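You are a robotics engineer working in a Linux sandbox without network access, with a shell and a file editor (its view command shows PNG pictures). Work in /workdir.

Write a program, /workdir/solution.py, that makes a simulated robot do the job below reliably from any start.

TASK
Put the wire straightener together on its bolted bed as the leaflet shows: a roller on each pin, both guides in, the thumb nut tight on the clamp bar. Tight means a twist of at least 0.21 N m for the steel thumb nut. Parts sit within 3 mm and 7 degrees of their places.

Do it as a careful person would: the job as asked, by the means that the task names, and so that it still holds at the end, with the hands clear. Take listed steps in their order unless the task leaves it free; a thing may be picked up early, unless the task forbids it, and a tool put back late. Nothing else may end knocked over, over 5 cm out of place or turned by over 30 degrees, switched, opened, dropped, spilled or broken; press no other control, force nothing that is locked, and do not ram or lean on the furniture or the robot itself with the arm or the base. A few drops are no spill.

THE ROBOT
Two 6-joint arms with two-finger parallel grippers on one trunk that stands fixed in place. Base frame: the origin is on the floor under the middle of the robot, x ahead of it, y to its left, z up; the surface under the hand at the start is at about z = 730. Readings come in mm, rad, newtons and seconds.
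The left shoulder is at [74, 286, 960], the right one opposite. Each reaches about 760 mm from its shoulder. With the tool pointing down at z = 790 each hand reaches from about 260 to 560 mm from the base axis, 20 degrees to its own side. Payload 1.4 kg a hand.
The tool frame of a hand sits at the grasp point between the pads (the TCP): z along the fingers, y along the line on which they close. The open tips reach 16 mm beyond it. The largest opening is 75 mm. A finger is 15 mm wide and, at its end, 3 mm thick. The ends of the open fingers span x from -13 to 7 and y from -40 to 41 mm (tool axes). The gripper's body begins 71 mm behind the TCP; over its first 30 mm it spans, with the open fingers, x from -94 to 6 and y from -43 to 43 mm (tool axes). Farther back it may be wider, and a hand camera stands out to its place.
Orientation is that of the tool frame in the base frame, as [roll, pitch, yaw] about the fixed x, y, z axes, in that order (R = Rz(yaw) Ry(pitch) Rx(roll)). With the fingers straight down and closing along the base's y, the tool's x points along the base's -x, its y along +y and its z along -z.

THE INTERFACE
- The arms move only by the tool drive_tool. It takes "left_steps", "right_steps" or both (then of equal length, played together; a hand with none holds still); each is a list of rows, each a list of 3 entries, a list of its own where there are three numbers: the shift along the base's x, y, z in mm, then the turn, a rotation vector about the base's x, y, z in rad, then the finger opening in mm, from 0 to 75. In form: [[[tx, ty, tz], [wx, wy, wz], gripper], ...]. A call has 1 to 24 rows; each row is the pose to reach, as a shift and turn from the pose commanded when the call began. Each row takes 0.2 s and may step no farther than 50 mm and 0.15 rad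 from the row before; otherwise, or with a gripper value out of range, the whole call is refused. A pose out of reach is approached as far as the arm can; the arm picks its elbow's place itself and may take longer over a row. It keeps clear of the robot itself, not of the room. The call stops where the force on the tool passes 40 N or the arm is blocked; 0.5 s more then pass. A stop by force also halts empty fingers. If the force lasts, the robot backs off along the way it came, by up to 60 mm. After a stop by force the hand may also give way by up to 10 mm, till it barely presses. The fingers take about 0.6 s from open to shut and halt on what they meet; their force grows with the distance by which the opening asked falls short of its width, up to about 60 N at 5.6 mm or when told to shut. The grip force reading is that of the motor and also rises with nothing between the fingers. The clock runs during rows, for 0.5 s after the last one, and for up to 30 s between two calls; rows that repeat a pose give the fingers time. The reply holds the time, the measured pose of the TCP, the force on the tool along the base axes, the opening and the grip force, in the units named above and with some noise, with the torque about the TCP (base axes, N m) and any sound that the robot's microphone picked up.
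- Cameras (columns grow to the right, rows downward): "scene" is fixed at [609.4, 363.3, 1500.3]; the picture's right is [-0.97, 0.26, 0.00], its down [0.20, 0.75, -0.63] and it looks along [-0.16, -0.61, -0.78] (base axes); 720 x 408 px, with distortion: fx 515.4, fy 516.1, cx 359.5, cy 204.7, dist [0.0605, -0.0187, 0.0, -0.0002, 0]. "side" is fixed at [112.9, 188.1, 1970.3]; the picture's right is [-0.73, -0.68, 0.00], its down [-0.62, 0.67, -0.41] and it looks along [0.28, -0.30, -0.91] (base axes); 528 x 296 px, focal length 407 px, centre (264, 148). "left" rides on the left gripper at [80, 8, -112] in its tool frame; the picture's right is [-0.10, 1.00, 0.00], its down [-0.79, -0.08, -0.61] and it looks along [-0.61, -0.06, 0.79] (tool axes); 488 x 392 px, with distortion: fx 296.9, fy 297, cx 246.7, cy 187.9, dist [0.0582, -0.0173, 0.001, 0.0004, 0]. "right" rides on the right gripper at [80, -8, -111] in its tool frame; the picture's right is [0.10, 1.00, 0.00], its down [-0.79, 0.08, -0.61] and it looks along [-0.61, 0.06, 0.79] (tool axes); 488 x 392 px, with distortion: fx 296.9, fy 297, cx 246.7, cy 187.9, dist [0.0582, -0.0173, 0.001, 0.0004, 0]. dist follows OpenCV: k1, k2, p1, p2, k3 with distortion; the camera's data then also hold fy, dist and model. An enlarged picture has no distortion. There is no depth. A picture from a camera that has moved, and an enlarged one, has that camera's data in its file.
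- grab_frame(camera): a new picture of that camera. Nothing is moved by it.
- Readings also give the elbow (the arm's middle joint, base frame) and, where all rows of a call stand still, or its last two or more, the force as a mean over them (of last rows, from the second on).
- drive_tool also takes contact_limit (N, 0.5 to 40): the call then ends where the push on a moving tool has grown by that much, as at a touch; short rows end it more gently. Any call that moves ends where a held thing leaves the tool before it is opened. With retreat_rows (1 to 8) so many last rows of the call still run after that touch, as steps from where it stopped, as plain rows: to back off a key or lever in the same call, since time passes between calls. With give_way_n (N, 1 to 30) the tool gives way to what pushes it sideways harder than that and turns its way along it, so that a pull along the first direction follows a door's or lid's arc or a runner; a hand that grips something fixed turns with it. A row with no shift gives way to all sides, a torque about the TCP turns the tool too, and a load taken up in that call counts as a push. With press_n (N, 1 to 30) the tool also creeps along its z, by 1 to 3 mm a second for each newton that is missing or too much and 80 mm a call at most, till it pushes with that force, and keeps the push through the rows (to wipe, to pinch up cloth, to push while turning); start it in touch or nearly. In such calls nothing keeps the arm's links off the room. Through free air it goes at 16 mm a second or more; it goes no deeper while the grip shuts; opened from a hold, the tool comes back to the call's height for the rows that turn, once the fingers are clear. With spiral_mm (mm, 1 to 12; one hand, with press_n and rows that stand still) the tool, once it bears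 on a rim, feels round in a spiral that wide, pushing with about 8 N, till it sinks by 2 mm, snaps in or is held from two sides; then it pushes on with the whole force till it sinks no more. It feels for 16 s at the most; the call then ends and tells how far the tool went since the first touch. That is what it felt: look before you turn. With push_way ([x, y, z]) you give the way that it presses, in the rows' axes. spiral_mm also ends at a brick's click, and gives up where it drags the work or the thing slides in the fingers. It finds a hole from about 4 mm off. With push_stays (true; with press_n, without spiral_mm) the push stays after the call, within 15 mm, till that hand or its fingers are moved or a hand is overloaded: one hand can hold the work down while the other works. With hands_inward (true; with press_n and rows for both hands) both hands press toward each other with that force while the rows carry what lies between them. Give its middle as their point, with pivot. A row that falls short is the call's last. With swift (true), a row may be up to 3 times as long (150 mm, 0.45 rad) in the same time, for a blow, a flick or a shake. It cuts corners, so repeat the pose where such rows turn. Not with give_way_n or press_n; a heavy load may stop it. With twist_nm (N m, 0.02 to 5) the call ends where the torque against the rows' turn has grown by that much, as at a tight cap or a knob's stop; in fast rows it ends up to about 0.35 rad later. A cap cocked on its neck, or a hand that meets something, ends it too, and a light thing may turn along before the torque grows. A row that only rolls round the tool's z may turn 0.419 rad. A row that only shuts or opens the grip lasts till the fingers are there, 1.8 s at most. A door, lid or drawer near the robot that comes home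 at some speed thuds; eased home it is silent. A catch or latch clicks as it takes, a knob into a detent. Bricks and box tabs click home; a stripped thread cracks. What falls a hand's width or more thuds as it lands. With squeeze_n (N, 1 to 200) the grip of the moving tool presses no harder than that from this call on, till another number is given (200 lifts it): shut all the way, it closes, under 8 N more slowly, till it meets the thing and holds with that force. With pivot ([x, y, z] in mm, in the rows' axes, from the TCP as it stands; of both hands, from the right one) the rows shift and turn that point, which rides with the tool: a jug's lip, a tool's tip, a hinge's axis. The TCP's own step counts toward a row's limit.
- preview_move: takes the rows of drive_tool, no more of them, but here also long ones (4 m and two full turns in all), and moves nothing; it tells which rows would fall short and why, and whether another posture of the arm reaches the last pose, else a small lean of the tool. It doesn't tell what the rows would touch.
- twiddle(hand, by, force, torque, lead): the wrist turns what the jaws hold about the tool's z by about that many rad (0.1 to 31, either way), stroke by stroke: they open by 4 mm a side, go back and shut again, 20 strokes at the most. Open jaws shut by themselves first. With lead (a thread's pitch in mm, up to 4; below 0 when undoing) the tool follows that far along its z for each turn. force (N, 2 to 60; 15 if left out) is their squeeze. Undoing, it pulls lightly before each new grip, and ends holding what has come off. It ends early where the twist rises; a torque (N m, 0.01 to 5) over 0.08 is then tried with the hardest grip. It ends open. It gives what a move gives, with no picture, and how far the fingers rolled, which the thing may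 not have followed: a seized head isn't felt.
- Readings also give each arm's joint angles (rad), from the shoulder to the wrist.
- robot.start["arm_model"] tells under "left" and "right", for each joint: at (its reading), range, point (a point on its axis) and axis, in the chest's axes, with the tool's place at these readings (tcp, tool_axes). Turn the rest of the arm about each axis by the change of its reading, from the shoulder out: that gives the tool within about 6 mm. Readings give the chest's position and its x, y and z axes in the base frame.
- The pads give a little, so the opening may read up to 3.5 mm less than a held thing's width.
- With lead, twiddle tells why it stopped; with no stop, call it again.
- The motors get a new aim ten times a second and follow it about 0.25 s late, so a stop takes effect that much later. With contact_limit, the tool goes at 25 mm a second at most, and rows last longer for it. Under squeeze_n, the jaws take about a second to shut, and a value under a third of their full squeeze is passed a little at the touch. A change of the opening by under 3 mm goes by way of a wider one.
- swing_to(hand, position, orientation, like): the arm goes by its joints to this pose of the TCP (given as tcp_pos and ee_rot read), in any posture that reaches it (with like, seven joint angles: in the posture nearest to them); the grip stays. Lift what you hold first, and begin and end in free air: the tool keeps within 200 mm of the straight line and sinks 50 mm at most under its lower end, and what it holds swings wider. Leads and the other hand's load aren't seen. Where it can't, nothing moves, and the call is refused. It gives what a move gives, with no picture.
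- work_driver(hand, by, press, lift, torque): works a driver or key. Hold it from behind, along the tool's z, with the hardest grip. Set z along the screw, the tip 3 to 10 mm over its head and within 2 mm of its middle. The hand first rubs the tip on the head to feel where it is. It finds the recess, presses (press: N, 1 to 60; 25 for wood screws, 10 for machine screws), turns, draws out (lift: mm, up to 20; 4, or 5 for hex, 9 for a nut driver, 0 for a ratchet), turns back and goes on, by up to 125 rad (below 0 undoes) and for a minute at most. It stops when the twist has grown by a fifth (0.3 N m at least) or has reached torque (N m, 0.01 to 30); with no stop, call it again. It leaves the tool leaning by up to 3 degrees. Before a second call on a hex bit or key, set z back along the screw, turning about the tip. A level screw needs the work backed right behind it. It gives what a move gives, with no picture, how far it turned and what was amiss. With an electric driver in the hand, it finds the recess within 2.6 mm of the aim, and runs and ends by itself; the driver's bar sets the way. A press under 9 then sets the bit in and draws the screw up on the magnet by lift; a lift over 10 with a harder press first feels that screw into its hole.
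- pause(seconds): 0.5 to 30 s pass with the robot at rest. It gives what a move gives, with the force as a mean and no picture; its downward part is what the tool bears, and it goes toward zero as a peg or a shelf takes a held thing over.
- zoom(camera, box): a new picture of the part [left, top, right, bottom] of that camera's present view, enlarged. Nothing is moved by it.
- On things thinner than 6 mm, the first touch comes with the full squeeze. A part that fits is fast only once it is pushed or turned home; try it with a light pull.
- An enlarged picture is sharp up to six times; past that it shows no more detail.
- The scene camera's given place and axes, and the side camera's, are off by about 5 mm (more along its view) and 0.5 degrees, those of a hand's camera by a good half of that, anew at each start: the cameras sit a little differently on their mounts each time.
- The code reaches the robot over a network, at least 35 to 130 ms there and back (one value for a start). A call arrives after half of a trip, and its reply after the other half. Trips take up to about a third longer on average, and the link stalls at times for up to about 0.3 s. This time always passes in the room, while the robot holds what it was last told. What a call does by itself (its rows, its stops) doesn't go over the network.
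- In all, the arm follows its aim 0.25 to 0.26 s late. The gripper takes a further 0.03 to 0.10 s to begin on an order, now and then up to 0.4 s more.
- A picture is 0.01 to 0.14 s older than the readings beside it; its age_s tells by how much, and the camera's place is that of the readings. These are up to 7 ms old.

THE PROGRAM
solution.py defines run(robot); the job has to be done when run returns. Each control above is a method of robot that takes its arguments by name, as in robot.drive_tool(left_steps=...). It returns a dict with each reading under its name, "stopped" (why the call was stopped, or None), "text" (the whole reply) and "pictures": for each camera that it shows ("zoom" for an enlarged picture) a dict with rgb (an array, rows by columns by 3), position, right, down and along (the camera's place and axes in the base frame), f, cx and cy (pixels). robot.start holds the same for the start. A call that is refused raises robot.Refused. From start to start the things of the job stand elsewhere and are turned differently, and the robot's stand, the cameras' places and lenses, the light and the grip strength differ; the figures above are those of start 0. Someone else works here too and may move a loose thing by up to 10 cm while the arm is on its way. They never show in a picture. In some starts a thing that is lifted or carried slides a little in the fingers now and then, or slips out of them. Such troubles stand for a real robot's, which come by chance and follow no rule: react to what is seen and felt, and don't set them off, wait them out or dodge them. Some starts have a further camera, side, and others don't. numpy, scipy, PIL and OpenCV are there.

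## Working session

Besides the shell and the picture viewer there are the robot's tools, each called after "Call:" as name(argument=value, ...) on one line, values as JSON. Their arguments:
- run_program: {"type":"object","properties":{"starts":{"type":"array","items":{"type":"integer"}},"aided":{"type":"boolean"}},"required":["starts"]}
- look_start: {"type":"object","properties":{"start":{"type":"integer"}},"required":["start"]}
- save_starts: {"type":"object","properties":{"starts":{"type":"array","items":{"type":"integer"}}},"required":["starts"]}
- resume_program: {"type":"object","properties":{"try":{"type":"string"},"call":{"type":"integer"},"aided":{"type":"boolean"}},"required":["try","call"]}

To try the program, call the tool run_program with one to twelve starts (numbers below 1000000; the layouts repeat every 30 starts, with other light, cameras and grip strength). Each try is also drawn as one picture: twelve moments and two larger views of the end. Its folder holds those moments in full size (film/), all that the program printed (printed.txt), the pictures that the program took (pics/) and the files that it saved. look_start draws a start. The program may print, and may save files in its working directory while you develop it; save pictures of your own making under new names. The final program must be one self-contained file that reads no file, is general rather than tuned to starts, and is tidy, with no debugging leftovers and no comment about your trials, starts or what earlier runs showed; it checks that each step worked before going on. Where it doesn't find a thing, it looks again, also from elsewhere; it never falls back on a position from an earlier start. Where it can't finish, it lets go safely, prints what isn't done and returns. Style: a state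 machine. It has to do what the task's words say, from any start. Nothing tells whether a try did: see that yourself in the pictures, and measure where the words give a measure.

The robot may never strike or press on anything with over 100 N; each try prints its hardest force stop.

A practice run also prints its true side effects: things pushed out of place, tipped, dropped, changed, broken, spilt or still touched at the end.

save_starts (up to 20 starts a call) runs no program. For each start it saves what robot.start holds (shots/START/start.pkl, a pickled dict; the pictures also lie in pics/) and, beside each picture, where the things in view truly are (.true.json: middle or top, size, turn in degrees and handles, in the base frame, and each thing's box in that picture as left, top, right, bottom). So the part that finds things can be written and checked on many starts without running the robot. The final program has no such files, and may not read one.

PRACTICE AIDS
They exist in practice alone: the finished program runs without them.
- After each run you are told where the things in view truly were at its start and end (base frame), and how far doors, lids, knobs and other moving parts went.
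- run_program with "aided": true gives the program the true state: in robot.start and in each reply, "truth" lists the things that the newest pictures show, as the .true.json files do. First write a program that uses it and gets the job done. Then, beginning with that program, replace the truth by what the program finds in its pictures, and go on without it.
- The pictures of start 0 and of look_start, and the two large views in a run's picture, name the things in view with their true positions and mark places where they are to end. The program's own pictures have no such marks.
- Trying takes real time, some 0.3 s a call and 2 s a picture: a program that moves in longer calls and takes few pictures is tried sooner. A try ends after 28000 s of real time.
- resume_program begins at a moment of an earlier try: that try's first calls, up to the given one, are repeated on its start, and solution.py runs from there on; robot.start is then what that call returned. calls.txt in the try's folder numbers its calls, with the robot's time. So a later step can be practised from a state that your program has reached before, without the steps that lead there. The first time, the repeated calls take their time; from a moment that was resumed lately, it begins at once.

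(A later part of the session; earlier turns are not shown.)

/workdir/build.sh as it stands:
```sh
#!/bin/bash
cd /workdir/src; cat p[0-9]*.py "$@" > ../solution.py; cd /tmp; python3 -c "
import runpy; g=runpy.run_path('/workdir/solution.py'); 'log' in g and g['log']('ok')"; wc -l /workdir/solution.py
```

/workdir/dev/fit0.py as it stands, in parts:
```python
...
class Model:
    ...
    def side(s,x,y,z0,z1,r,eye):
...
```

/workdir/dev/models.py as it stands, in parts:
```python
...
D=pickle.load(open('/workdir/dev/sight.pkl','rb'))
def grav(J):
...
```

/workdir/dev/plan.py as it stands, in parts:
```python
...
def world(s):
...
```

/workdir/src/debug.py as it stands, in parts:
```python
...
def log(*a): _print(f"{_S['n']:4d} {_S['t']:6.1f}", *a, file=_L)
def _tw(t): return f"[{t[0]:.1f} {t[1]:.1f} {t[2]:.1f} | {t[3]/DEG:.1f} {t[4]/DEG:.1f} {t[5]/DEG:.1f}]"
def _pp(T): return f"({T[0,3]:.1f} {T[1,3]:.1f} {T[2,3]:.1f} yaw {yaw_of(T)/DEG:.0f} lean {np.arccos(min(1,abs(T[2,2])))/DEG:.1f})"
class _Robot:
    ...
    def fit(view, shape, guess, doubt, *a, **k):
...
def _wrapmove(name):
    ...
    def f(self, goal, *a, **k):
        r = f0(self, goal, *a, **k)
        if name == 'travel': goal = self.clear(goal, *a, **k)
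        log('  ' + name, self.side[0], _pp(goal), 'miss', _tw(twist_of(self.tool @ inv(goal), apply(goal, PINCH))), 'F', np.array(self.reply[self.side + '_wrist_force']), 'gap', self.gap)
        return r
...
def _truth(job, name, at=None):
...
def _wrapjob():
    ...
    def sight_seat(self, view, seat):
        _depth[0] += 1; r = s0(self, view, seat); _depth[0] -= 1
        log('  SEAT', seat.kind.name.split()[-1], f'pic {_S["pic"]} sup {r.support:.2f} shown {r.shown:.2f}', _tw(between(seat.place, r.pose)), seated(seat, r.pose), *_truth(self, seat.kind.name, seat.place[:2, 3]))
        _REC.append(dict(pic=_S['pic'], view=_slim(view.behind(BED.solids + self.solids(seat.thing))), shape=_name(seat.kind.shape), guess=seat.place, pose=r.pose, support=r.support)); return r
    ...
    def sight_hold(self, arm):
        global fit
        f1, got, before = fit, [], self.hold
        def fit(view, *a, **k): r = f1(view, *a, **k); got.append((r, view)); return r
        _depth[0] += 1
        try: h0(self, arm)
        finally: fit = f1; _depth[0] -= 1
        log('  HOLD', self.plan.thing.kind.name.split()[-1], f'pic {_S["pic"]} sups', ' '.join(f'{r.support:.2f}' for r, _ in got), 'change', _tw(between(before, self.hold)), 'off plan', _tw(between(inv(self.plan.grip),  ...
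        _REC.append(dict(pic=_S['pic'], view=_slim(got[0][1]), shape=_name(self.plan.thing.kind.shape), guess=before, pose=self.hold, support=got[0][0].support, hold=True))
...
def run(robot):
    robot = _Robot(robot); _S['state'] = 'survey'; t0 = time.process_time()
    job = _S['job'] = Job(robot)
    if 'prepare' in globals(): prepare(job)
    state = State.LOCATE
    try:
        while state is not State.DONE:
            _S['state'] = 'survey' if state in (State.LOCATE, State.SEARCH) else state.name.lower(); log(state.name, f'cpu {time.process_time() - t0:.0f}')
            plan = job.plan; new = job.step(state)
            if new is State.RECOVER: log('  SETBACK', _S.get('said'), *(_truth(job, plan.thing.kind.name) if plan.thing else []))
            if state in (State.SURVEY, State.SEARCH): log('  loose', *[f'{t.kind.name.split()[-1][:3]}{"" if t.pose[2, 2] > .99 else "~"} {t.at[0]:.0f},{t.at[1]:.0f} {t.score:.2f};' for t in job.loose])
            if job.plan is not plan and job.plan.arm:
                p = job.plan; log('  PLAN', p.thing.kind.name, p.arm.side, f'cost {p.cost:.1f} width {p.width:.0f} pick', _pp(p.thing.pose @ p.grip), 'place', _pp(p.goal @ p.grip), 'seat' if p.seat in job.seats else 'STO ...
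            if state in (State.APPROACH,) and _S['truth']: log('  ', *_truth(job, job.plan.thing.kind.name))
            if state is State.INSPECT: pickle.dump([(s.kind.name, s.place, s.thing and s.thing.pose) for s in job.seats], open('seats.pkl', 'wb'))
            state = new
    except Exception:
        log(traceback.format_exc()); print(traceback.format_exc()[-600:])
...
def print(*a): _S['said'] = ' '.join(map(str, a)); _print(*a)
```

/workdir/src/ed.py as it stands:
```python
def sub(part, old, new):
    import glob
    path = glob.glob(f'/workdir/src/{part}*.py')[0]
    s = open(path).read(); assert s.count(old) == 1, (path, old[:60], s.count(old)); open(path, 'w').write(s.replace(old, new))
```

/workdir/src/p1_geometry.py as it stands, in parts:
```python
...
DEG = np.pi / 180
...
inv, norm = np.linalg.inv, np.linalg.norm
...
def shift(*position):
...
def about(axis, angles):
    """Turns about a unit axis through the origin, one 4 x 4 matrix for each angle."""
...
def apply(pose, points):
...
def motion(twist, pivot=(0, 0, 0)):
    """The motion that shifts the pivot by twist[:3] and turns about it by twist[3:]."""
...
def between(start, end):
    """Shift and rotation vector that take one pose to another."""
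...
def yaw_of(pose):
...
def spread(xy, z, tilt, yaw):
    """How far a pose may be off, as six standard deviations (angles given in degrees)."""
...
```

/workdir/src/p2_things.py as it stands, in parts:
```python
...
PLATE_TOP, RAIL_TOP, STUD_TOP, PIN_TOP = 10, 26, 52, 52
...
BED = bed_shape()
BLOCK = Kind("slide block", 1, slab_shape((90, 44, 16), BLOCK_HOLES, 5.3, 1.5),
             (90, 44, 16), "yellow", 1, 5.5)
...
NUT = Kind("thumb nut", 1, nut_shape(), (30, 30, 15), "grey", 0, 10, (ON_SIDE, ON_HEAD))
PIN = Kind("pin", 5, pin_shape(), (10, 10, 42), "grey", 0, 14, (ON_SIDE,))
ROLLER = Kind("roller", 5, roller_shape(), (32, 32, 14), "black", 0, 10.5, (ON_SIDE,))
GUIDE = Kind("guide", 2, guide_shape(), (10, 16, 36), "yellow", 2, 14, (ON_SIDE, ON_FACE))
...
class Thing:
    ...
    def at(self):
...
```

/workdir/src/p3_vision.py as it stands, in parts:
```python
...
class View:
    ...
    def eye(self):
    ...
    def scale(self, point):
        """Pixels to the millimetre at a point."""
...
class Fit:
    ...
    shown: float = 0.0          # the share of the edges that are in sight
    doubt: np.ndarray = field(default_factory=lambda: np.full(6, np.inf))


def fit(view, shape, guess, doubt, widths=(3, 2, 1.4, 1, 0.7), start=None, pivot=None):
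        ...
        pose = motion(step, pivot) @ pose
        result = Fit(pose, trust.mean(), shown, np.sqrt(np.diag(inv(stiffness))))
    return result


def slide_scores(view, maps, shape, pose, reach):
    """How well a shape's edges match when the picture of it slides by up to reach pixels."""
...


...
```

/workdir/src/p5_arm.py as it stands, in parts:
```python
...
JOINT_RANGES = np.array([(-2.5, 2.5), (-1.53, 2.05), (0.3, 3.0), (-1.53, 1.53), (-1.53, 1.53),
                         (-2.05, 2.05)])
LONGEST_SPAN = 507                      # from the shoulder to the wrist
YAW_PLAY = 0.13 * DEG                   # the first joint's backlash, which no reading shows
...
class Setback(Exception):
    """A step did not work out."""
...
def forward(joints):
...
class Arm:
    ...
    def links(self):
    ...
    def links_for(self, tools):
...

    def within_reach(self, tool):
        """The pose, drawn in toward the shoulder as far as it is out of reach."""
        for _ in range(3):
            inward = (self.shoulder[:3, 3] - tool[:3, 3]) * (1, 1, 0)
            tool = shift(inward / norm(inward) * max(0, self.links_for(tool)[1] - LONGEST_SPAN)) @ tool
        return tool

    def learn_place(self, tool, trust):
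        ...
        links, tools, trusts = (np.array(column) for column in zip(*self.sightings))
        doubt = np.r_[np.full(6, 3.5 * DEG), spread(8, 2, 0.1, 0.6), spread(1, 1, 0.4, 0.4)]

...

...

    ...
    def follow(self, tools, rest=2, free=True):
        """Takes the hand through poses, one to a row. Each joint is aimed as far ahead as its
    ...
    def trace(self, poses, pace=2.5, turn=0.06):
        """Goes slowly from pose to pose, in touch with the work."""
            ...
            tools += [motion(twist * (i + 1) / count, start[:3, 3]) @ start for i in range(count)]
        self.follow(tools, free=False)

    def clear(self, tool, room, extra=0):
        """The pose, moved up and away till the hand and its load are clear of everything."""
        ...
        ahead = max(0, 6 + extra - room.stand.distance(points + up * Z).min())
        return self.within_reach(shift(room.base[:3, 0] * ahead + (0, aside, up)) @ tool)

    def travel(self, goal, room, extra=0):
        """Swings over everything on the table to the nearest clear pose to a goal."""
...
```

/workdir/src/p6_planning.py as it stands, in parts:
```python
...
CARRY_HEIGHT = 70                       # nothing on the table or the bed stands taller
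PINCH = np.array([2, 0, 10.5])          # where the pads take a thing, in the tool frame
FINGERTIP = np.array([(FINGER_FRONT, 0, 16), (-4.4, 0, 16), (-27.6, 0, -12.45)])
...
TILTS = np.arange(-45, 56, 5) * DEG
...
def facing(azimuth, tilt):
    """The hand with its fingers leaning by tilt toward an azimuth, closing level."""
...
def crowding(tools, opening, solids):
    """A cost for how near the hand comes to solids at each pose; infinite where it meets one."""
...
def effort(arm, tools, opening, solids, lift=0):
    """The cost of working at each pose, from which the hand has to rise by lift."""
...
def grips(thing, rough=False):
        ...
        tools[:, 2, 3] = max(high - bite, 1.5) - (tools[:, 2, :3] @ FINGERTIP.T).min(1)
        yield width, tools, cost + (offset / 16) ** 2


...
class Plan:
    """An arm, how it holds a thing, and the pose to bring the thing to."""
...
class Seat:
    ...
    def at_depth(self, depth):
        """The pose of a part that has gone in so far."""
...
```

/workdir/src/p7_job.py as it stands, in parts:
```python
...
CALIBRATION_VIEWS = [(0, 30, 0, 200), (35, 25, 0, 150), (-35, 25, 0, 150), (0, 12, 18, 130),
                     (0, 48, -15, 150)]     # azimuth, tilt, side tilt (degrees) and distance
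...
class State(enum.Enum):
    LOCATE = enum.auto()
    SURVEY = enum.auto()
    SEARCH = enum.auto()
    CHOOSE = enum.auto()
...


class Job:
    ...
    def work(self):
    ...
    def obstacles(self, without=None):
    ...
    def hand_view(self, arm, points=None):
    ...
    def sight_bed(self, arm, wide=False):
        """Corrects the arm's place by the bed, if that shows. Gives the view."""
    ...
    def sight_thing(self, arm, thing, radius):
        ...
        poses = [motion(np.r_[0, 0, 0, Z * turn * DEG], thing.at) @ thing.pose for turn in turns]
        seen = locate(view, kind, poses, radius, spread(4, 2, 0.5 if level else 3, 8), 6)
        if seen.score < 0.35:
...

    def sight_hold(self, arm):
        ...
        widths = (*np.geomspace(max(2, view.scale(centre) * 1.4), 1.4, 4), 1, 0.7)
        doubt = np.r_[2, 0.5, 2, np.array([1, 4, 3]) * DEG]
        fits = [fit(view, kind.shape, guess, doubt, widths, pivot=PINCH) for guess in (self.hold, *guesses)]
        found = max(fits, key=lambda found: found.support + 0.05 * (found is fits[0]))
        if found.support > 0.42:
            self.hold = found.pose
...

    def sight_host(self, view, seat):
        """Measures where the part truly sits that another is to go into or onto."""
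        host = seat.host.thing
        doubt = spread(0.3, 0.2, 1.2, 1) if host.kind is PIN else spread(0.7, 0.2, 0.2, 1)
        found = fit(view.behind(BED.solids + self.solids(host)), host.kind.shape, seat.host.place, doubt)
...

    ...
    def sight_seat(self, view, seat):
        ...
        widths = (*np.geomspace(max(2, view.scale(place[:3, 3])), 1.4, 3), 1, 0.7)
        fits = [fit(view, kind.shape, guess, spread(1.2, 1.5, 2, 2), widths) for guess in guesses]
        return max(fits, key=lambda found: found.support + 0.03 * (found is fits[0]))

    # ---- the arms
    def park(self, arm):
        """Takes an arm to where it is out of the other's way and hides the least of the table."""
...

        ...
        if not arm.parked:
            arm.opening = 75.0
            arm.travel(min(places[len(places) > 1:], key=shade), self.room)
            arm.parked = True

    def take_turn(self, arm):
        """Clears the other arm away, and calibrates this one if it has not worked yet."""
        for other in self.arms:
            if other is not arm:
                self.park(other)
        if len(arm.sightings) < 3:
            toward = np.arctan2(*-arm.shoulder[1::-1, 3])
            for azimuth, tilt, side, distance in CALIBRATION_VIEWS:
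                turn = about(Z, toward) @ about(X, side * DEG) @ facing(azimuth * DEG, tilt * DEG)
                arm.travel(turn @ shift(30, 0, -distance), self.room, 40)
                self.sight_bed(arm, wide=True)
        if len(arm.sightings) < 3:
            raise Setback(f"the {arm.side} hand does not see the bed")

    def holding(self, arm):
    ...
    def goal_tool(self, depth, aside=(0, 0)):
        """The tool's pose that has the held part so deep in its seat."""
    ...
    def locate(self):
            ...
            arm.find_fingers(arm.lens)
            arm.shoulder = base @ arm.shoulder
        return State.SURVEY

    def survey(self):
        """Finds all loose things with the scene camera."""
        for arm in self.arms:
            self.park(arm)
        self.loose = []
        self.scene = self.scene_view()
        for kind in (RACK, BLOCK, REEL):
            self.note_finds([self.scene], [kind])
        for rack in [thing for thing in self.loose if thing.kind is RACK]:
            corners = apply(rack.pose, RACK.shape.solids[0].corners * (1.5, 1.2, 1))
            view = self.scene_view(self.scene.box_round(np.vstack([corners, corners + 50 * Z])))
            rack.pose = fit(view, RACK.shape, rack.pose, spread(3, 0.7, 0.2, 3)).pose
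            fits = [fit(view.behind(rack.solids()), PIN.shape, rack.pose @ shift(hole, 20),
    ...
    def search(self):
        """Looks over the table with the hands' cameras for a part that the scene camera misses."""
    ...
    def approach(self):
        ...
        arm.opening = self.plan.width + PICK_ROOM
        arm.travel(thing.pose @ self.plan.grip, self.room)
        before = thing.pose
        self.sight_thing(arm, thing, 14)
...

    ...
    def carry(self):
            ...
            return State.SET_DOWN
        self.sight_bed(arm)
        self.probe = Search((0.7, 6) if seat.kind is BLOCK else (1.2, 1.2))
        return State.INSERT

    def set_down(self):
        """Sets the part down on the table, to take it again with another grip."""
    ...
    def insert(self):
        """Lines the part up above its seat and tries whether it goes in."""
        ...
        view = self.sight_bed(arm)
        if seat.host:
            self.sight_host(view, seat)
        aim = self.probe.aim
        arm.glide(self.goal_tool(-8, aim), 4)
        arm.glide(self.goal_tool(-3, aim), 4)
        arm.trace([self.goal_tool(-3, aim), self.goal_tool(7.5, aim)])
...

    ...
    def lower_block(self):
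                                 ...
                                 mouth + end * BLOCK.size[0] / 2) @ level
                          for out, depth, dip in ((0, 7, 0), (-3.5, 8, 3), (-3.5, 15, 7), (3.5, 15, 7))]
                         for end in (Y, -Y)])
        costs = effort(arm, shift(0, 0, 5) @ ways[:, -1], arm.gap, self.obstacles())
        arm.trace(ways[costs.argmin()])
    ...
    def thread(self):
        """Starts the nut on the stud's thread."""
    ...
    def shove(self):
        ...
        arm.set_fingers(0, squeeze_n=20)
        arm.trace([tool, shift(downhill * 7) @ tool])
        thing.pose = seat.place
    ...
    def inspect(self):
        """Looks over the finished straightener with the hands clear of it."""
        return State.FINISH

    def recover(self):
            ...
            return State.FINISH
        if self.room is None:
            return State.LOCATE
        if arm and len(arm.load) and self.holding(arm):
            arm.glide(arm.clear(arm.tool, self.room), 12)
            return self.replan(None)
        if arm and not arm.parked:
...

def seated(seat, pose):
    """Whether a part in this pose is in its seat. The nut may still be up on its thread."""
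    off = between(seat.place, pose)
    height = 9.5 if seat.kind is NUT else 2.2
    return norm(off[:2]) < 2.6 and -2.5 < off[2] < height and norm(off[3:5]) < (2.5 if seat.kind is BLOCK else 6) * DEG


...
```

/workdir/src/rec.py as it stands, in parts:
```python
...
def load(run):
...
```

```bash
cd /workdir; cat > dev/m3.py <<'E'
import sys;sys.path.insert(0,'/workdir/dev')
from models import *
sh,S=D['019_start7']['right']
J=np.array([s[1] for s in S]);T=np.array([s[2] for s in S]);G=grav(J);print(np.round(G,2))
def go(extra,n):
    doubt=np.r_[np.full(6,3.5*DEG),spread(15,2,.1,.6),spread(1,1,.4,.4),np.full(n,10*DEG)]
    def mis(e):
        now=sh@motion(e[6:12])@forward(J+e[:6]+extra(e[18:]))@motion(e[12:18]);return np.c_[now[:,:3,3]-T[:,:3,3],Rotation.from_matrix(now[:,:3,:3]@T[:,:3,:3].transpose(0,2,1)).as_rotvec()]
    r=least_squares(lambda e:np.r_[(mis(e)/spread(1,1,.3,.3)).ravel(),e/doubt],np.zeros(len(doubt)),x_scale=doubt)
    return round(r.cost),np.round(r.x[:6]/DEG,1),np.round(r.x[6:9]),np.round(r.x[18:]/DEG,2)
E6=np.eye(6)
print('none',*go(lambda e:0,1))
for j in range(6):
    print(j,'gain',*go(lambda e:J*E6[j]*e[0],1));print(j,'flex',*go(lambda e:G*E6[j]*e[0],1))
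print('flexall',*go(lambda e:G*e,6))
for i in range(len(J)):print('drop',S[i][0],*go(lambda e:np.eye(len(J))[i][:,None]*e,6))
E
python3 dev/m3.py
```

```text
[[ 0.    8.57  5.23  0.65  0.    0.  ]
 [ 0.   11.21  5.04  0.27 -0.08  0.  ]
 [ 0.   11.34  5.06  0.27  0.07  0.  ]
 [ 0.   11.77  4.75 -0.05 -0.21  0.  ]
 [ 0.    7.79  4.72  0.92  0.14  0.  ]
 [ 0.   12.52  5.07  0.24 -0.3   0.  ]
 [ 0.   12.6   5.03  0.23 -0.32  0.  ]]
none 153 [ 0.8 -0.6  0.8 -5.2 -0.6 -1. ] [-19. -10.  -0.] [0.]
0 gain 145 [ 1.2 -0.3  0.3 -5.2 -0.5 -1.2] [-20.  -8.  -0.] [-1.52]
0 flex 153 [ 0.8 -0.6  0.8 -5.2 -0.6 -1. ] [-19. -10.  -0.] [0.]
1 gain 148 [ 1.1  0.8 -0.  -5.3 -0.9 -0.8] [-20. -13.   2.] [-0.64]
1 flex 136 [ 1.3  3.3 -0.6 -5.4 -1.  -0.6] [-22. -15.   4.] [-0.22]
2 gain 102 [ 1.9  3.  -6.6 -3.5 -1.3  0. ] [-25. -22.   4.] [1.77]
2 flex 85 [ 1.  -0.4 15.2 -4.9 -0.7 -0.8] [-19. -12.  -0.] [-3.]
3 gain 94 [ 2.   1.4 -3.5 -0.7 -1.   0.2] [-21. -22.  -1.] [-2.8]
3 flex 111 [ 1.6  0.9 -2.6 -4.6 -0.9 -0.2] [-21. -18.  -1.] [3.3]
4 gain 152 [ 0.8 -0.5  0.6 -5.3 -0.7 -1. ] [-19. -10.  -1.] [0.49]
4 flex 152 [ 0.8 -0.5  0.7 -5.3 -0.7 -1. ] [-19. -10.  -1.] [-1.02]
5 gain 152 [ 0.8 -0.6  0.7 -5.1 -0.6 -1. ] [-19. -10.  -0.] [0.2]
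5 flex 153 [ 0.8 -0.6  0.8 -5.2 -0.6 -1. ] [-19. -10.  -0.] [0.]
flexall 47 [ 1.8  1.7 11.1 -4.5 -1.1  0. ] [-21. -20.  -0.] [ 0.   -0.04 -2.85  2.97 -1.09  0.  ]
drop 41 111 [ 0.5 -1.8  2.4 -5.6 -0.6 -1.3] [-18.  -6.  -3.] [-0.18  0.88 -2.78  1.33  0.13  0.22]
drop 43 124 [ 0.2 -0.8  1.1 -5.2 -0.8 -1.4] [-21.  -6.  -0.] [ 0.06  1.36 -3.05  1.    0.09  0.16]
drop 45 141 [ 0.9 -0.3  0.3 -4.9 -0.3 -1.2] [-19. -11.  -0.] [-0.11  0.   -0.38 -0.66  0.06  0.17]
drop 47 143 [ 1.4 -0.6  1.2 -5.6 -0.6 -0.5] [-15. -15.   0.] [ 0.06 -3.85  7.49 -4.58  0.25  0.37]
drop 49 23 [ 1.   1.6 -3.7 -3.4 -0.9 -0.8] [-26. -13.  -1.] [-0.5  -0.59  2.76  0.17  0.37 -0.57]
drop 60 142 [ 0.6 -0.9  1.3 -5.4 -0.6 -1.3] [-18.  -6.  -0.] [ 0.07 -3.19  6.62 -3.63 -0.23  0.07]
drop 63 148 [ 0.6 -0.8  0.9 -5.2 -0.6 -1.2] [-19.  -8.  -1.] [ 0.23 -2.18  4.44 -2.67 -0.27  0.17]
```

```bash
cd /workdir; sed -n '/^  98 /,/^ 152 /p' runs/019_start7/log.txt | cut -c1-175 | sed -E 's/ +/ /g' | grep -v "camera pic" ; python3 src/rec.py 019_start7 108,116,124,134 0.7 4
```

```text
 98 174.2 locate slide block pic 99 score 0.72 [-0.3 -1.5 -0.7 | -0.2 0.3 -0.1] (-172.1 179.7 5.6 yaw -105 lean 0.9)
 99 175.5 glide l (-168.2 193.0 32.4 yaw 76 lean 44.7) miss [2.2 -0.9 1.1 | -0.3 -0.2 -0.3] F [-2.8 0. 1. ] gap 52.0
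 100 176.7 glide l (-168.2 193.0 32.4 yaw 76 lean 44.7) miss [-1.5 0.4 -1.2 | -0.2 0.0 -0.1] F [ 2.9 -0.2 -1. ] gap 52.0
 101 178.0 glide l (-168.2 193.1 24.3 yaw 76 lean 45.0) miss [1.4 0.4 1.3 | -0.0 -0.5 -0.1] F [-2.5 -0.4 1. ] gap 52.0
 102 179.2 glide l (-168.2 193.1 24.3 yaw 76 lean 45.2) miss [1.3 0.8 0.4 | 0.2 -0.1 0.1] F [-0.3 -0.5 0.5] gap 52.0
 103 180.4 fingers 0 -> 43.7 57.4 N, hand moved [-0.9 0.2 0.1 | 0.1 0.3 0.0]
 104 182.2 glide l (-168.2 193.0 97.8 yaw 76 lean 44.8) miss [-0.2 5.0 -5.7 | 1.6 -0.2 -0.2] F [-0.2 0.9 -6.2] gap 43.7
 104 182.2 CARRY cpu 23
 105 185.4 travel l (-0.1 16.9 97.1 yaw 90 lean 45.1) miss [-2.2 1.3 -1.8 | 0.8 0.6 0.1] F [-6.6 1.9 -4.6] gap 43.7
 106 185.4 INSERT cpu 24
 107 185.4 HOLD block pic 108 sups 0.71 0.71 0.71 0.71 change [-0.3 0.1 -0.1 | -0.1 0.1 0.2] off plan [-0.8 0.1 0.9 | 0.1 0.2 0.2]
 108 187.6 glide l (2.7 15.3 65.7 yaw 90 lean 45.2) miss [-6.9 4.9 -8.5 | 1.1 1.4 0.3] F [ 4. -1.3 -5. ] gap 43.7
 110 189.6 glide l (2.7 15.3 60.7 yaw 90 lean 45.2) miss [0.2 1.1 -0.8 | 0.3 0.1 0.3] F [-3.9 1.4 -4.7] gap 43.7
 111 190.9 glide l (2.7 15.3 55.7 yaw 90 lean 45.2) miss [1.9 0.3 2.6 | 0.2 -0.2 0.2] F [-0.8 0.2 -3.4] gap 43.7
 113 192.9 DEPTH block try 0 aim [0. 0.] seen 0.2 [-1.8 -1.7] kin 2.5 truth [-0.2 8.5 34. ] yaw -90 tilt 1
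 114 194.9 glide l (2.7 15.3 66.7 yaw 90 lean 45.2) miss [-2.8 -0.7 0.9 | -0.6 0.4 -0.3] F [ 6.3 -2.7 -6.1] gap 43.7
 114 194.9 INSERT cpu 24
 115 194.9 HOLD block pic 116 sups 0.71 0.72 0.67 0.53 change [0.3 -0.0 -0.0 | 0.1 1.4 -0.1] off plan [-0.5 0.1 0.9 | 0.2 1.6 0.1]
 116 196.3 glide l (2.7 15.5 65.5 yaw 90 lean 46.6) miss [-2.5 2.4 -1.5 | 0.8 0.7 0.1] F [-3.4 1.7 -5.9] gap 43.7
 118 197.9 glide l (3.6 16.4 60.5 yaw 90 lean 46.6) miss [-0.0 1.1 0.6 | 0.3 -0.0 0.2] F [-4.2 1.4 -4.4] gap 43.7
 119 199.4 glide l (3.6 16.4 55.5 yaw 90 lean 46.6) miss [1.4 0.5 2.0 | 0.2 -0.2 0.1] F [ 1.4 -0.6 -3.2] gap 43.7
 121 201.4 DEPTH block try 1 aim [0.9 0.8] seen 0.1 [ 2.6 -1.5] kin 2.6 truth [ 3.8 8.4 34. ] yaw -90 tilt 1
 122 203.4 glide l (3.6 16.4 66.5 yaw 90 lean 46.6) miss [-0.4 -1.5 -0.3 | -0.6 -0.0 -0.3] F [ 6. -1.9 -5.4] gap 43.7
 122 203.4 INSERT cpu 24
 123 203.4 HOLD block pic 124 sups 0.70 0.75 0.45 0.75 change [10.0 0.0 6.4 | 0.0 15.1 0.3] off plan [9.5 0.1 7.3 | 0.2 16.6 0.4]
 124 205.6 glide l (-2.3 18.3 119.0 yaw 90 lean 47.3) miss [1.1 0.7 -1.4 | -0.1 -0.2 0.1] F [ 3.9 -1.3 -5. ] gap 43.7
 124 205.6 PLAN slide block left cost 4.6 width 45 pick (-166.5 199.5 31.4 yaw 77 lean 61.5) place (2.7 20.7 51.7 yaw 91 lean 61.6) seat
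 124 205.6 CARRY cpu 25
 125 207.3 travel l (2.7 20.7 103.7 yaw 91 lean 61.6) miss [-0.3 2.6 -4.9 | 1.1 0.4 0.5] F [ 6.5 -2. -6.5] gap 43.7
 126 207.3 INSERT cpu 25
 127 207.3 HOLD block pic 128 sups 0.79 0.79 0.79 0.18 change [0.0 -0.1 0.7 | 0.2 0.1 0.0] off plan [0.0 -0.1 0.7 | 0.2 0.1 0.0]
 128 209.5 glide l (2.7 21.4 73.1 yaw 91 lean 61.8) miss [-0.8 -0.1 1.9 | 0.2 0.1 0.3] F [ 1.2 -0.4 -2.5] gap 43.7
 130 211.4 glide l (2.7 21.4 68.1 yaw 91 lean 61.8) miss [0.1 -0.2 2.7 | 0.0 -0.2 0.0] F [-0.3 -0.1 -2.6] gap 43.7
 131 213.2 glide l (2.7 21.4 63.1 yaw 91 lean 61.8) miss [0.9 -0.5 2.1 | -0.2 -0.2 0.1] F [-4.1 0.7 -2. ] gap 43.7
 133 215.2 DEPTH block try 0 aim [0. 0.] seen 7.7 [-0.2 -0.2] kin 8.0 truth [ 1.8 11.5 39. ] yaw -90 tilt 15
 133 215.2 LOWER_BLOCK cpu 25
 134 217.7 RELEASE cpu 25
 135 218.9 fingers 50.7 -> 51.3 0.1 N, hand moved [1.4 -2.9 3.6 | -0.9 -0.4 -0.4]
 136 219.9 glide l (3.5 8.4 68.0 yaw 88 lean 56.5) miss [1.3 -6.2 7.4 | -2.4 -0.8 -1.0] F [-0.8 0.1 -1.8] gap 51.3
 137 221.3 glide l (3.5 8.4 88.8 yaw 88 lean 56.5) miss [0.2 -4.8 7.5 | -1.9 -0.7 -1.1] F [-1.7 -0.6 -0.9] gap 51.3
 137 221.3 CHECK cpu 25
 139 221.3 SEAT block pic 140 sup 0.72 shown 0.59 [0.0 -6.0 4.1 | -5.4 0.1 0.6] False truth [ 1.7 1.5 22. ] yaw -89 tilt 6
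 139 221.3 SHOVE cpu 25
 140 223.2 travel l (2.8 6.8 85.6 yaw 90 lean 50.0) miss [1.5 -3.1 4.6 | -1.1 -0.6 -0.5] F [ 1.5 -0.3 0.9] gap 51.3
 141 225.2 glide l (2.8 6.8 54.1 yaw 90 lean 50.0) miss [-1.2 -1.0 0.9 | -0.4 0.4 -0.3] F [-3. 1.1 1.6] gap 51.3
 143 227.1 glide l (2.8 6.8 48.1 yaw 90 lean 50.0) miss [-0.5 -0.7 -1.0 | -0.1 0.5 -0.1] F [-3.5 0.9 0.8] gap 51.3
 145 230.1 fingers 0 -> 44.4 18.2 N, hand moved [0.0 -0.0 -1.9 | -0.1 -0.2 0.1]
 147 233.4 fingers 50.0 -> 50.4 0.3 N, hand moved [-2.5 1.5 -0.8 | 0.2 0.1 -0.4]
 148 234.4 glide l (0.7 10.5 52.7 yaw 89 lean 51.2) miss [0.0 0.7 -0.3 | 0.2 -0.1 0.1] F [ 5.8 -2.1 -1.3] gap 50.4
 149 236.0 glide l (0.7 10.5 85.5 yaw 89 lean 51.2) miss [1.6 -0.1 -0.5 | -0.1 -0.6 0.1] F [-0.6 0. -1.7] gap 50.4
 149 236.0 CHECK cpu 26
 151 236.0 SEAT block pic 152 sup 0.70 shown 0.87 [0.3 -5.8 4.6 | -5.5 0.3 0.2] False truth [ 1.7 2.5 22. ] yaw -90 tilt 6
 151 236.0 SHOVE cpu 26
 152 237.8 travel l (2.8 6.8 85.6 yaw 90 lean 50.0) miss [-0.8 -1.1 2.6 | -0.3 -0.2 -0.1] F [-6.4 2.4 0.8] gap 50.4
```

View /tmp/a.png

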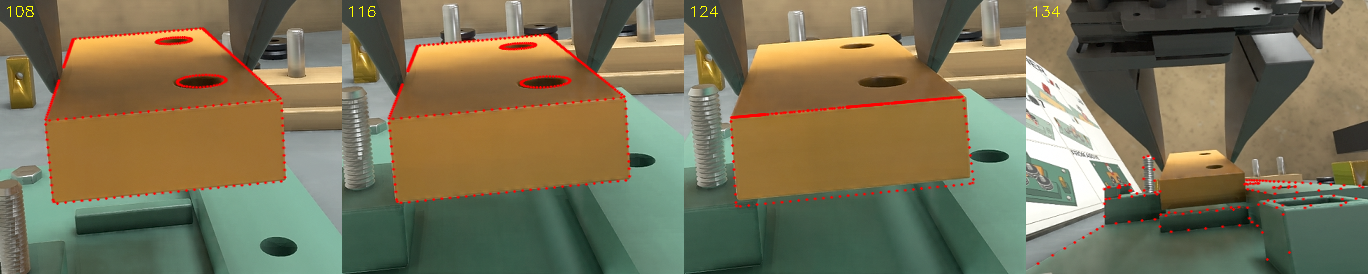

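```bash
cd /workdir; python3 src/rec.py 019_start0 305,377,479,508,425,283,379,457 0.7 4
```

```text
(no output)
```

View /tmp/a.png

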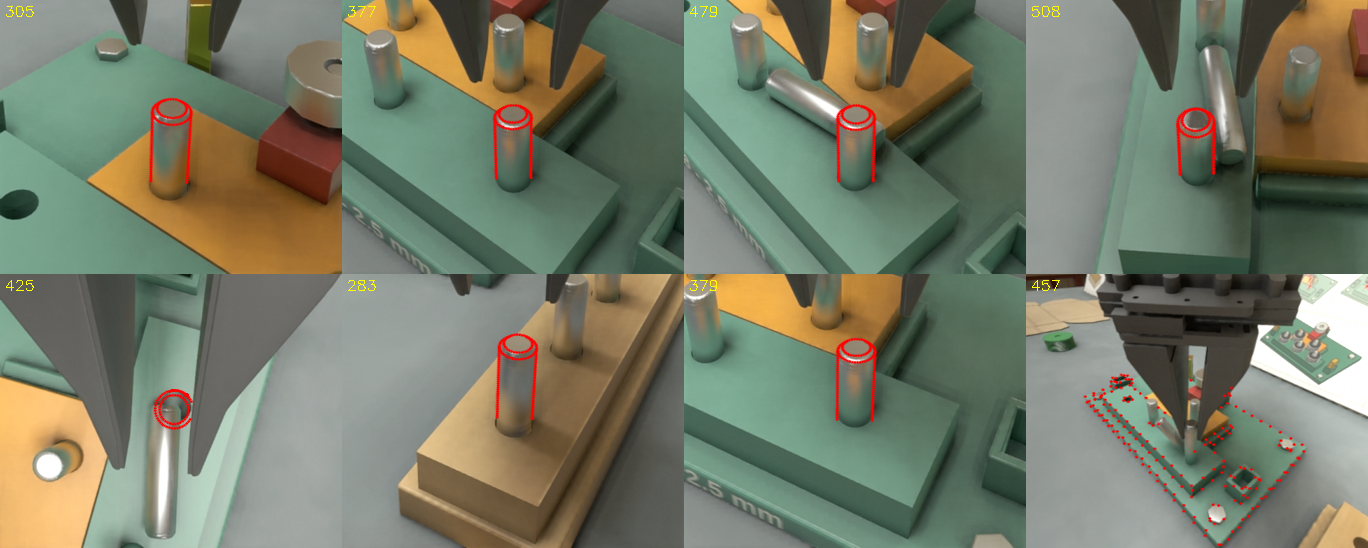

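```bash
cd /workdir; grep -h -i -m3 "hold" runs/017_start12/log.txt | cut -c1-200; for f in runs/01[5-7]_*/log.txt; do grep -E "fit (PIN|ROLLER|GUIDE|BAR|NUT|BLOCK)|HOLD" $f | grep -i hold | python3 -c "
import sys,re
for l in sys.stdin:
    m=re.search(r'change \[([^\]]*)\]',l)
    if m:
        v=[float(x) for x in m.group(1).replace('|','').split()]
        if max(map(abs,v[:3]))>2 or max(map(abs,v[3:]))>3: print('$f'[5:16],re.sub(' +',' ',l.strip())[:150])
"; done | head -40; grep -c HOLD runs/01[5-7]_*/log.txt | tr '\n' ' '
```

```text
runs/015_start0/log.txt:0 runs/015_start1/log.txt:0 runs/015_start17/log.txt:0 runs/015_start4/log.txt:0 runs/016_start0/log.txt:0 runs/016_start1/log.txt:0 runs/016_start11/log.txt:0 runs/016_start12/log.txt:0 runs/016_start17/log.txt:0 runs/016_start2/log.txt:0 runs/016_start3/log.txt:0 runs/016_start4/log.txt:0 runs/016_start5/log.txt:0 runs/017_start0/log.txt:0 runs/017_start11/log.txt:0 runs/017_start12/log.txt:0 runs/017_start17/log.txt:0 runs/017_start2/log.txt:0 runs/017_start4/log.txt:0 runs/017_start5/log.txt:0 
```

```bash
cd /workdir; cat > /tmp/h.py <<'E'
import sys;sys.path.insert(0,'/workdir/src')
from lib import *
tot=collections.Counter()
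for f in sorted(glob.glob('/workdir/runs/01[5-7]*/rec.pkl')):
    R=pickle.load(open(f,'rb'))
    for r in R:
        if r.get('shape') in('PIN','ROLLER','GUIDE','BAR','NUT','BLOCK') and abs(r['view']['pose'][2,3]+112)<8 and abs(r['view']['pose'][0,3]-80)<8:
            d=between(r['guess'],r['pose'])*np.r_[1,1,1,57.3,57.3,57.3];tot[r['shape']]+=1
            if abs(d[:3]).max()>2.2 or abs(d[3:]).max()>3 or r['support']<.5:print(f[14:25],r['pic'],r['shape'],round(r['support'],2),np.round(d,1))
print(tot)
E
python3 /tmp/h.py
```

```text
015_start0/ 108 NUT 0.43 [-1.7  0.7  1.1  0.4 -0.5 -0.2]
015_start17 101 NUT 0.48 [-1.4  0.5  2.1  0.  -0.3  0.1]
015_start4/ 95 NUT 0.43 [-0.8  0.3  1.2  0.  -0.2 -0.2]
016_start0/ 32 BLOCK 0.67 [-2.4  0.1 -0.1  0.2 -0.2  0.1]
016_start0/ 53 BLOCK 0.37 [ 0.1  0.6 -0.6  0.5  2.6 -1. ]
016_start12 52 PIN 0.48 [-0.6  0.1  0.6  0.2 -0.4 -0.5]
016_start12 61 PIN 0.45 [-0.2  0.1  0.3  0.2  0.8 -0.6]
016_start12 104 PIN 0.49 [ 0.  -0.   0.3  0.1  1.3 -0.4]
017_start12 492 GUIDE 0.79 [ 1.3 -0.3 -2.7  0.9 -1.3  0.5]
017_start4/ 62 BLOCK 0.66 [ 1.7 -0.   1.3 -0.   4.3 -0.2]
017_start4/ 84 BLOCK 0.16 [ 1.8 -0.2 -0.6  0.5  2.  -0.1]
017_start5/ 34 PIN 0.5 [-1.3  0.2  0.7  0.2  4.4 -1. ]
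017_start5/ 104 PIN 0.47 [ 1.3 -0.  -1.5 -0.2  0.9  0.8]
017_start5/ 126 PIN 0.49 [ 1.4 -0.  -1.7 -0.3  0.8  1. ]
017_start5/ 170 PIN 0.48 [-0.6  0.1  1.6  0.3  3.7 -1. ]
017_start5/ 472 GUIDE 0.73 [-1.8  0.1  3.2 -1.1  3.3 -0.9]
Counter({'GUIDE': 61, 'BLOCK': 39, 'PIN': 33, 'BAR': 20, 'ROLLER': 20, 'NUT': 13})
```

```bash
cd /workdir; cat > dev/reach.py <<'E'
import sys;sys.path.insert(0,'/workdir/dev')
from plan import *
for s in range(20):
    job=world(s);seat=job.seats[0];sol=job.obstacles();out=[]
    for arm in job.arms:
        res={}
        for maxoff in (16,32):
            best=(999,)
            for az in (90,-90):
              for off in np.arange(-maxoff,maxoff+1,8):
                T=facing(np.full(len(TILTS),az*DEG),TILTS);P=seat.at_depth(8)
                T[:,:2,3]=P[:2,3]+about(Z,az*DEG)[:2,0]*off-T[:,:2,:3]@PINCH;T[:,2,3]=P[2,3]+8-5.5-(T[:,2,:3]@FINGERTIP.T).min(1)
                l,sp=arm.links_for(T);room=np.minimum(l-JOINT_RANGES[:,0],JOINT_RANGES[:,1]-l).min(-1)
                ok=(room>2.5*DEG)&np.isfinite(crowding(T,50,BED.solids))
                if ok.any():i=np.where(ok,sp,999).argmin();best=min(best,(sp[i],round(TILTS[i]/DEG),off))
            res[maxoff]=best
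        out.append(f"{arm.side[0]} "+' '.join(f'{b[0]:.0f}@{b[1]}' for b in res.values()))
    print(s,np.round(inv(job.room.base)[:2,3]),round(yaw_of(inv(job.room.base))/DEG),*out,sep=' | ')
E
python3 dev/reach.py
```

```text
0 | [519. -18.] | 0 | l 442@55 439@55 | r 435@55 433@55
1 | [467. -29.] | 0 | l 395@55 390@55 | r 383@55 381@55
2 | [517. -24.] | 0 | l 442@55 438@55 | r 432@55 430@55
3 | [516. -21.] | 0 | l 441@55 437@55 | r 432@55 430@55
4 | [524. -65.] | 0 | l 461@55 456@55 | r 437@55 437@55
5 | [563. -19.] | 0 | l 486@55 482@55 | r 480@55 479@55
6 | [575. -28.] | 0 | l 500@55 497@55 | r 491@55 489@55
7 | [572. -22.] | 0 | l 494@55 491@55 | r 489@55 488@55
8 | [525. -69.] | 0 | l 464@55 459@55 | r 438@55 438@55Traceback (most recent call last):
  File "/workdir/dev/reach.py", line 17, in <module>
    out.append(f"{arm.side[0]} "+' '.join(f'{b[0]:.0f}@{b[1]}' for b in res.values()))
                                 ~~~~~~~~^^^^^^^^^^^^^^^^^^^^^^^^^^^^^^^^^^^^^^^^^^^^
  File "/workdir/dev/reach.py", line 17, in <genexpr>
    out.append(f"{arm.side[0]} "+' '.join(f'{b[0]:.0f}@{b[1]}' for b in res.values()))
                                                        ~^^^
IndexError: tuple index out of range
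```

```bash
cd /workdir; cp -r src old/src_019; cat > /tmp/e.py <<'E'
import sys;sys.path.insert(0,'/workdir/src')
from ed import sub
sub('p3','''    doubt: np.ndarray = field(default_factory=lambda: np.full(6, np.inf))
''','''    doubt: np.ndarray = field(default_factory=lambda: np.full(6, np.inf))
    evidence: float = 0.0       # how much distinct outline is borne out, less what is not
''')
sub('p3','''        result = Fit(pose, trust.mean(), shown, np.sqrt(np.diag(inv(stiffness))))
''','''        cells = np.unique(pixels // (2.5 * view.scale(pivot)) @ (1, 1e4), return_inverse=True)[1]
        evidence = ((trust - 0.35) / np.bincount(cells)[cells]).sum()
        result = Fit(pose, trust.mean(), shown, np.sqrt(np.diag(inv(stiffness))), evidence)
''')
sub('p3','''def slide_scores(''','''def likeliest(fits):
    """The first fit, which is the expected one, unless another explains clearly more."""
    best = max(fits, key=lambda found: found.evidence)
    return best if best.evidence > 1.25 * fits[0].evidence + 1 else fits[0]


def slide_scores(''')
sub('p5','LONGEST_SPAN = 507                      # from the shoulder to the wrist','LONGEST_SPAN = 514                      # from the shoulder to the wrist')
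sub('p5','''    def within_reach(self, tool):
        """The pose, drawn in toward the shoulder as far as it is out of reach."""
        for _ in range(3):
            inward = (self.shoulder[:3, 3] - tool[:3, 3]) * (1, 1, 0)
            tool = shift(inward / norm(inward) * max(0, self.links_for(tool)[1] - LONGEST_SPAN)) @ tool
''','''    def within_reach(self, tool, span=LONGEST_SPAN):
        """The pose, drawn in toward the shoulder as far as it is out of reach."""
        for _ in range(3):
            inward = (self.shoulder[:3, 3] - tool[:3, 3]) * (1, 1, 0)
            tool = shift(inward / norm(inward) * max(0, self.links_for(tool)[1] - span)) @ tool
''')
sub('p5',"return self.within_reach(shift(room.base[:3, 0] * ahead + (0, aside, up)) @ tool)","return self.within_reach(shift(room.base[:3, 0] * ahead + (0, aside, up)) @ tool, LONGEST_SPAN - 7)")
sub('p5',"spread(8, 2, 0.1, 0.6)","spread(14, 2, 0.1, 0.6)")
sub('p5',"        self.follow(tools, free=False)\n","        self.follow([self.within_reach(tool) for tool in tools], free=False)\n")
sub('p6','''    cost = (np.maximum(0, span - 480) / 22) ** 2 + np.exp(-np.maximum(room, 0) / (5 * DEG)) * 2 \\
        + ((tilt - 12 * DEG) / (28 * DEG)) ** 2 + 0.3 * links[..., 5] ** 2 + links[..., 4] ** 2
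    return np.where((span > LONGEST_SPAN) | (room < 2.5 * DEG) | (tools[..., 2, 2] > -0.45),
                    np.inf, cost)
''','''    spare = LONGEST_SPAN - 3 - span
    cost = ((np.maximum(0, span - 480) / 22) ** 2 + 6 * np.exp(-np.maximum(spare, 0) / 3)
            + 2 * np.exp(-np.maximum(room, 0) / (5 * DEG)) + ((tilt - 12 * DEG) / (28 * DEG)) ** 2
            + 0.3 * links[..., 5] ** 2 + links[..., 4] ** 2)
    return np.where((spare < 0) | (room < 2.5 * DEG) | (tools[..., 2, 2] > -0.45), np.inf, cost)
''')
sub('p6',"yield width, tools, cost + (offset / 16) ** 2","yield width, tools, cost + (offset / 10) ** 2")
sub('p7','''    SURVEY = enum.auto()
''','''    CALIBRATE = enum.auto()
    SURVEY = enum.auto()
''')
sub('p7','''        doubt = np.r_[2, 0.5, 2, np.array([1, 4, 3]) * DEG]
        fits = [fit(view, kind.shape, guess, doubt, widths, pivot=PINCH) for guess in (self.hold, *guesses)]
        found = max(fits, key=lambda found: found.support + 0.05 * (found is fits[0]))
''','''        doubt = np.r_[2, 0.5, 2, np.array([1, 1 if kind is PIN else 4, 3]) * DEG]
        found = likeliest([fit(view, kind.shape, guess, doubt, widths, pivot=PINCH)
                           for guess in (self.hold, *guesses)])
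''')
sub('p7',"doubt = spread(0.3, 0.2, 1.2, 1) if host.kind is PIN else spread(0.7, 0.2, 0.2, 1)","doubt = spread(0.3, 0.1, 0.2, 1) if host.kind is PIN else spread(0.7, 0.2, 0.2, 1)")
sub('p7','''        fits = [fit(view, kind.shape, guess, spread(1.2, 1.5, 2, 2), widths) for guess in guesses]
        return max(fits, key=lambda found: found.support + 0.03 * (found is fits[0]))
''','''        doubt = spread(1.2, 1.5, 2, 2) if kind is BLOCK else spread(0.7, 1.5, 0.1, 2)
        return likeliest([fit(view, kind.shape, guess, doubt, widths) for guess in guesses])

    def overlook(self, arm, point, azimuth, tilt=25, side=0, distance=75):
        """Takes the open hand to where its camera has a clear view of a point."""
        toward = np.arctan2(*(point - arm.shoulder[:3, 3])[1::-1])
        turn = about(Z, toward) @ about(X, side * DEG) @ facing(azimuth * DEG, tilt * DEG)
        arm.opening = 75.0
        arm.travel(shift(point) @ turn @ shift(30, 0, -distance), self.room, 30)

    def examine(self, arm, seat):
        """Looks whether a part is in its seat, from other sides too if it does not seem so."""
        corners, fits = apply(seat.place, seat.kind.corners), []
        for azimuth in (None, -30, 30):
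            if azimuth is not None:
                self.overlook(arm, seat.mouth, azimuth)
            self.sight_bed(arm)
            view = self.hand_view(arm, np.vstack([corners, corners + 20 * Z]))
            sight = view.eye - seat.mouth
            if norm(sight[:2]) > 0.35 * sight[2]:
                fits.append(self.sight_seat(view, seat))
                if seated(seat, fits[-1]):
                    return fits[-1]
        return max(fits, key=lambda found: found.support, default=Fit(seat.place))
''')
sub('p7','''        """Clears the other arm away, and calibrates this one if it has not worked yet."""
        for other in self.arms:
            if other is not arm:
                self.park(other)
        if len(arm.sightings) < 3:
            toward = np.arctan2(*-arm.shoulder[1::-1, 3])
            for azimuth, tilt, side, distance in CALIBRATION_VIEWS:
                turn = about(Z, toward) @ about(X, side * DEG) @ facing(azimuth * DEG, tilt * DEG)
                arm.travel(turn @ shift(30, 0, -distance), self.room, 40)
                self.sight_bed(arm, wide=True)
        if len(arm.sightings) < 3:
            raise Setback(f"the {arm.side} hand does not see the bed")
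''','''        """Clears the other arm away, so that this one can work."""
        for other in self.arms:
            if other is not arm:
                self.park(other)
''')
sub('p7','''            arm.shoulder = base @ arm.shoulder
        return State.SURVEY
''','''            arm.shoulder = base @ arm.shoulder
        return State.CALIBRATE

    def calibrate(self):
        """Shows each hand the bed from several sides, to learn the errors of its arm."""
        for arm in self.arms:
            self.plan = Plan(arm=arm)
            self.take_turn(arm)
            for view in CALIBRATION_VIEWS:
                self.overlook(arm, np.zeros(3), *view)
                self.sight_bed(arm, wide=True)
            if len(arm.sightings) < 3:
                raise Setback(f"the {arm.side} hand does not see the bed")
        return State.SURVEY
''')
sub('p7','''        if self.room is None:
            return State.LOCATE
''','''        if self.room is None:
            return State.LOCATE
        if min(len(each.sightings) for each in self.arms) < 3:
            return State.CALIBRATE
''')
sub('p7','''            arm.opening = 75.0
            toward = np.arctan2(*(spot - arm.shoulder[:3, 3])[1::-1])
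            arm.travel(shift(spot) @ facing(toward, 0) @ shift(50, 0, -110), self.room)
''','''            self.overlook(arm, spot, 0, 5, distance=130)
''')
sub('p7','''        arm.travel(thing.pose @ self.plan.grip, self.room)
        before''','''        tool = thing.pose @ self.plan.grip
        back = (CARRY_HEIGHT - apply(tool, FINGERTIP)[:, 2].min()) / -tool[2, 2]
        arm.travel(tool @ shift(0, 0, -back), self.room)
        before''')
sub('p7',"spread(4, 2, 0.5 if level else 3, 8), 6)","spread(4, 2, 0.1 if level else 3, 8), 6)")
sub('p7','''        if seat.host:
            self.sight_host(view, seat)
''','''        if seat.host:
            self.sight_host(view, seat)
        if arm.links_for(self.goal_tool(0))[1] > LONGEST_SPAN:
            raise Setback(f"the {seat.kind.name}'s place is out of this hand's reach")
''')
sub('p7',"(-3.5, 15, 7), (3.5, 15, 7))]","(-3.5, 15, 7), (10, 15, 7))]")
sub('p7',"costs = effort(arm, shift(0, 0, 5) @ ways[:, -1], arm.gap, self.obstacles())","costs = effort(arm, shift(0, 0, 5) @ ways[:, -2], arm.gap, self.obstacles())")
sub('p7','''        self.sight_bed(arm)
        found = self.sight_seat(self.hand_view(arm, np.vstack([thing.corners, thing.corners + 20 * Z])), seat)
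        off = between(seat.place, found.pose)
        if found.support > 0.4 and seated(seat, found.pose):
''','''        found = self.examine(arm, seat)
        off = between(seat.place, found.pose)
        if seated(seat, found):
''')
sub('p7',"arm.trace([tool, shift(downhill * 7) @ tool])","arm.trace([tool, shift(downhill * (abs(thing.at[1]) + 12)) @ tool])")
sub('p7','''        """Looks over the finished straightener with the hands clear of it."""
        return State.FINISH
''','''        """Looks over the finished straightener; its topmost parts vouch for those beneath."""
        arm = self.plan.arm
        self.overlook(arm, RAIL_TOP * Z, 0)
        for seat in self.seats:
            if seat.kind in (NUT, ROLLER, GUIDE) and not seated(seat, self.examine(arm, seat)):
                self.plan = Plan(arm=arm, thing=seat.thing, seat=seat)
                return State.CHECK
        return State.FINISH
''')
sub('p7','''def seated(seat, pose):
    """Whether a part in this pose is in its seat. The nut may still be up on its thread."""
    off = between(seat.place, pose)
    height = 9.5 if seat.kind is NUT else 2.2
    return norm(off[:2]) < 2.6 and -2.5 < off[2] < height and norm(off[3:5]) < (2.5 if seat.kind is BLOCK else 6) * DEG
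''','''def seated(seat, found):
    """Whether a fit has a part in its seat. The nut may still be up on its thread."""
    off = between(seat.place, found.pose)
    height = 9.5 if seat.kind is NUT else 2.6
    return (found.support > 0.42 and found.shown > 0.3 and norm(off[:2]) < 2.8
            and -2.8 < off[2] < height and norm(off[3:5]) < 2.5 * DEG)
''')
s=open('/workdir/src/debug.py').read()
s=s.replace("seated(seat, r.pose)","f'ev {r.evidence:.0f}', seated(seat, r)")
s=s.replace("""' '.join(f'{r.support:.2f}' for r, _ in got), 'change', _tw(between(before, self.hold)), 'off plan', _tw(between(inv(self.plan.grip), self.hold)))""","""' '.join(f'{r.support:.2f}/{r.evidence:.0f}' for r, _ in got), 'change', _tw(between(before, self.hold)), 'now', _pp(arm.tool @ self.hold), *_truth(self, self.plan.thing.kind.name))""")
s=s.replace("log('  ' + name, self.side[0]","log('  ' + name, self.side[0]").replace("goal = self.clear(goal, *a, **k)","goal = self.clear(goal, *a, **k)")
s=s.replace("            if state is State.INSPECT:","            if state is State.CALIBRATE: [log('  ERRORS', a.side, a.errors[:6] / DEG, a.errors[6:9]) for a in job.arms]\n            if state is State.INSPECT:")
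s=s.replace("if job.plan is not plan and job.plan.arm:","if job.plan is not plan and job.plan.grip is not None:")
open('/workdir/src/debug.py','w').write(s)
E
python3 /tmp/e.py && ./build.sh debug.py && time python3 dev/plan.py 0,6,7,9,14
```

```text
2175 /workdir/solution.py
0 blo:r25>25/4 bar:r30>30/2 nut:r30>30/1 gui:r10>10/1 gui:l30>30/2 sweep r 30 110
6 [blo l w44 50>50 69,266->-110,210 /16 0s] blo:r50>50/8 bar:r40>40/4 nut:r35>35/2 gui:r20>20/0 [gui l w16 55>55 121,42->10,270 /14 0s] gui:l25>25/1 sweep r 40 80
7 [blo l w44 35>35 85,175->-110,240 /10 0s] blo:r50>50/8 bar:r40>40/3 nut:r35>35/2 gui:r20>20/1 gui:r45>45/3 sweep r 45 100
9 blo:l15>15/4 bar:l50>50/7 nut:l10>10/0 gui:l10>10/1 gui:l35>35/3 sweep l 0 240
14 blo:r45>45/13 bar:r40>40/3 nut:r35>35/2 gui:r55>55/9 [gui r w16 55>55 -26,-414->-230,30 /12 1s] gui:l20>20/1 sweep r 40 80
real	0m4.610s
user	0m5.188s
sys	0m0.103s
```

```bash
cd /workdir; python3 - <<'E'
import sys;sys.path.insert(0,'/workdir/src')
from ed import sub
sub('p7',"if seat.kind in (NUT, ROLLER, GUIDE) and not","if seat.kind in (ROLLER, GUIDE) and not")
E
./build.sh debug.py
```

```text
2175 /workdir/solution.py
```

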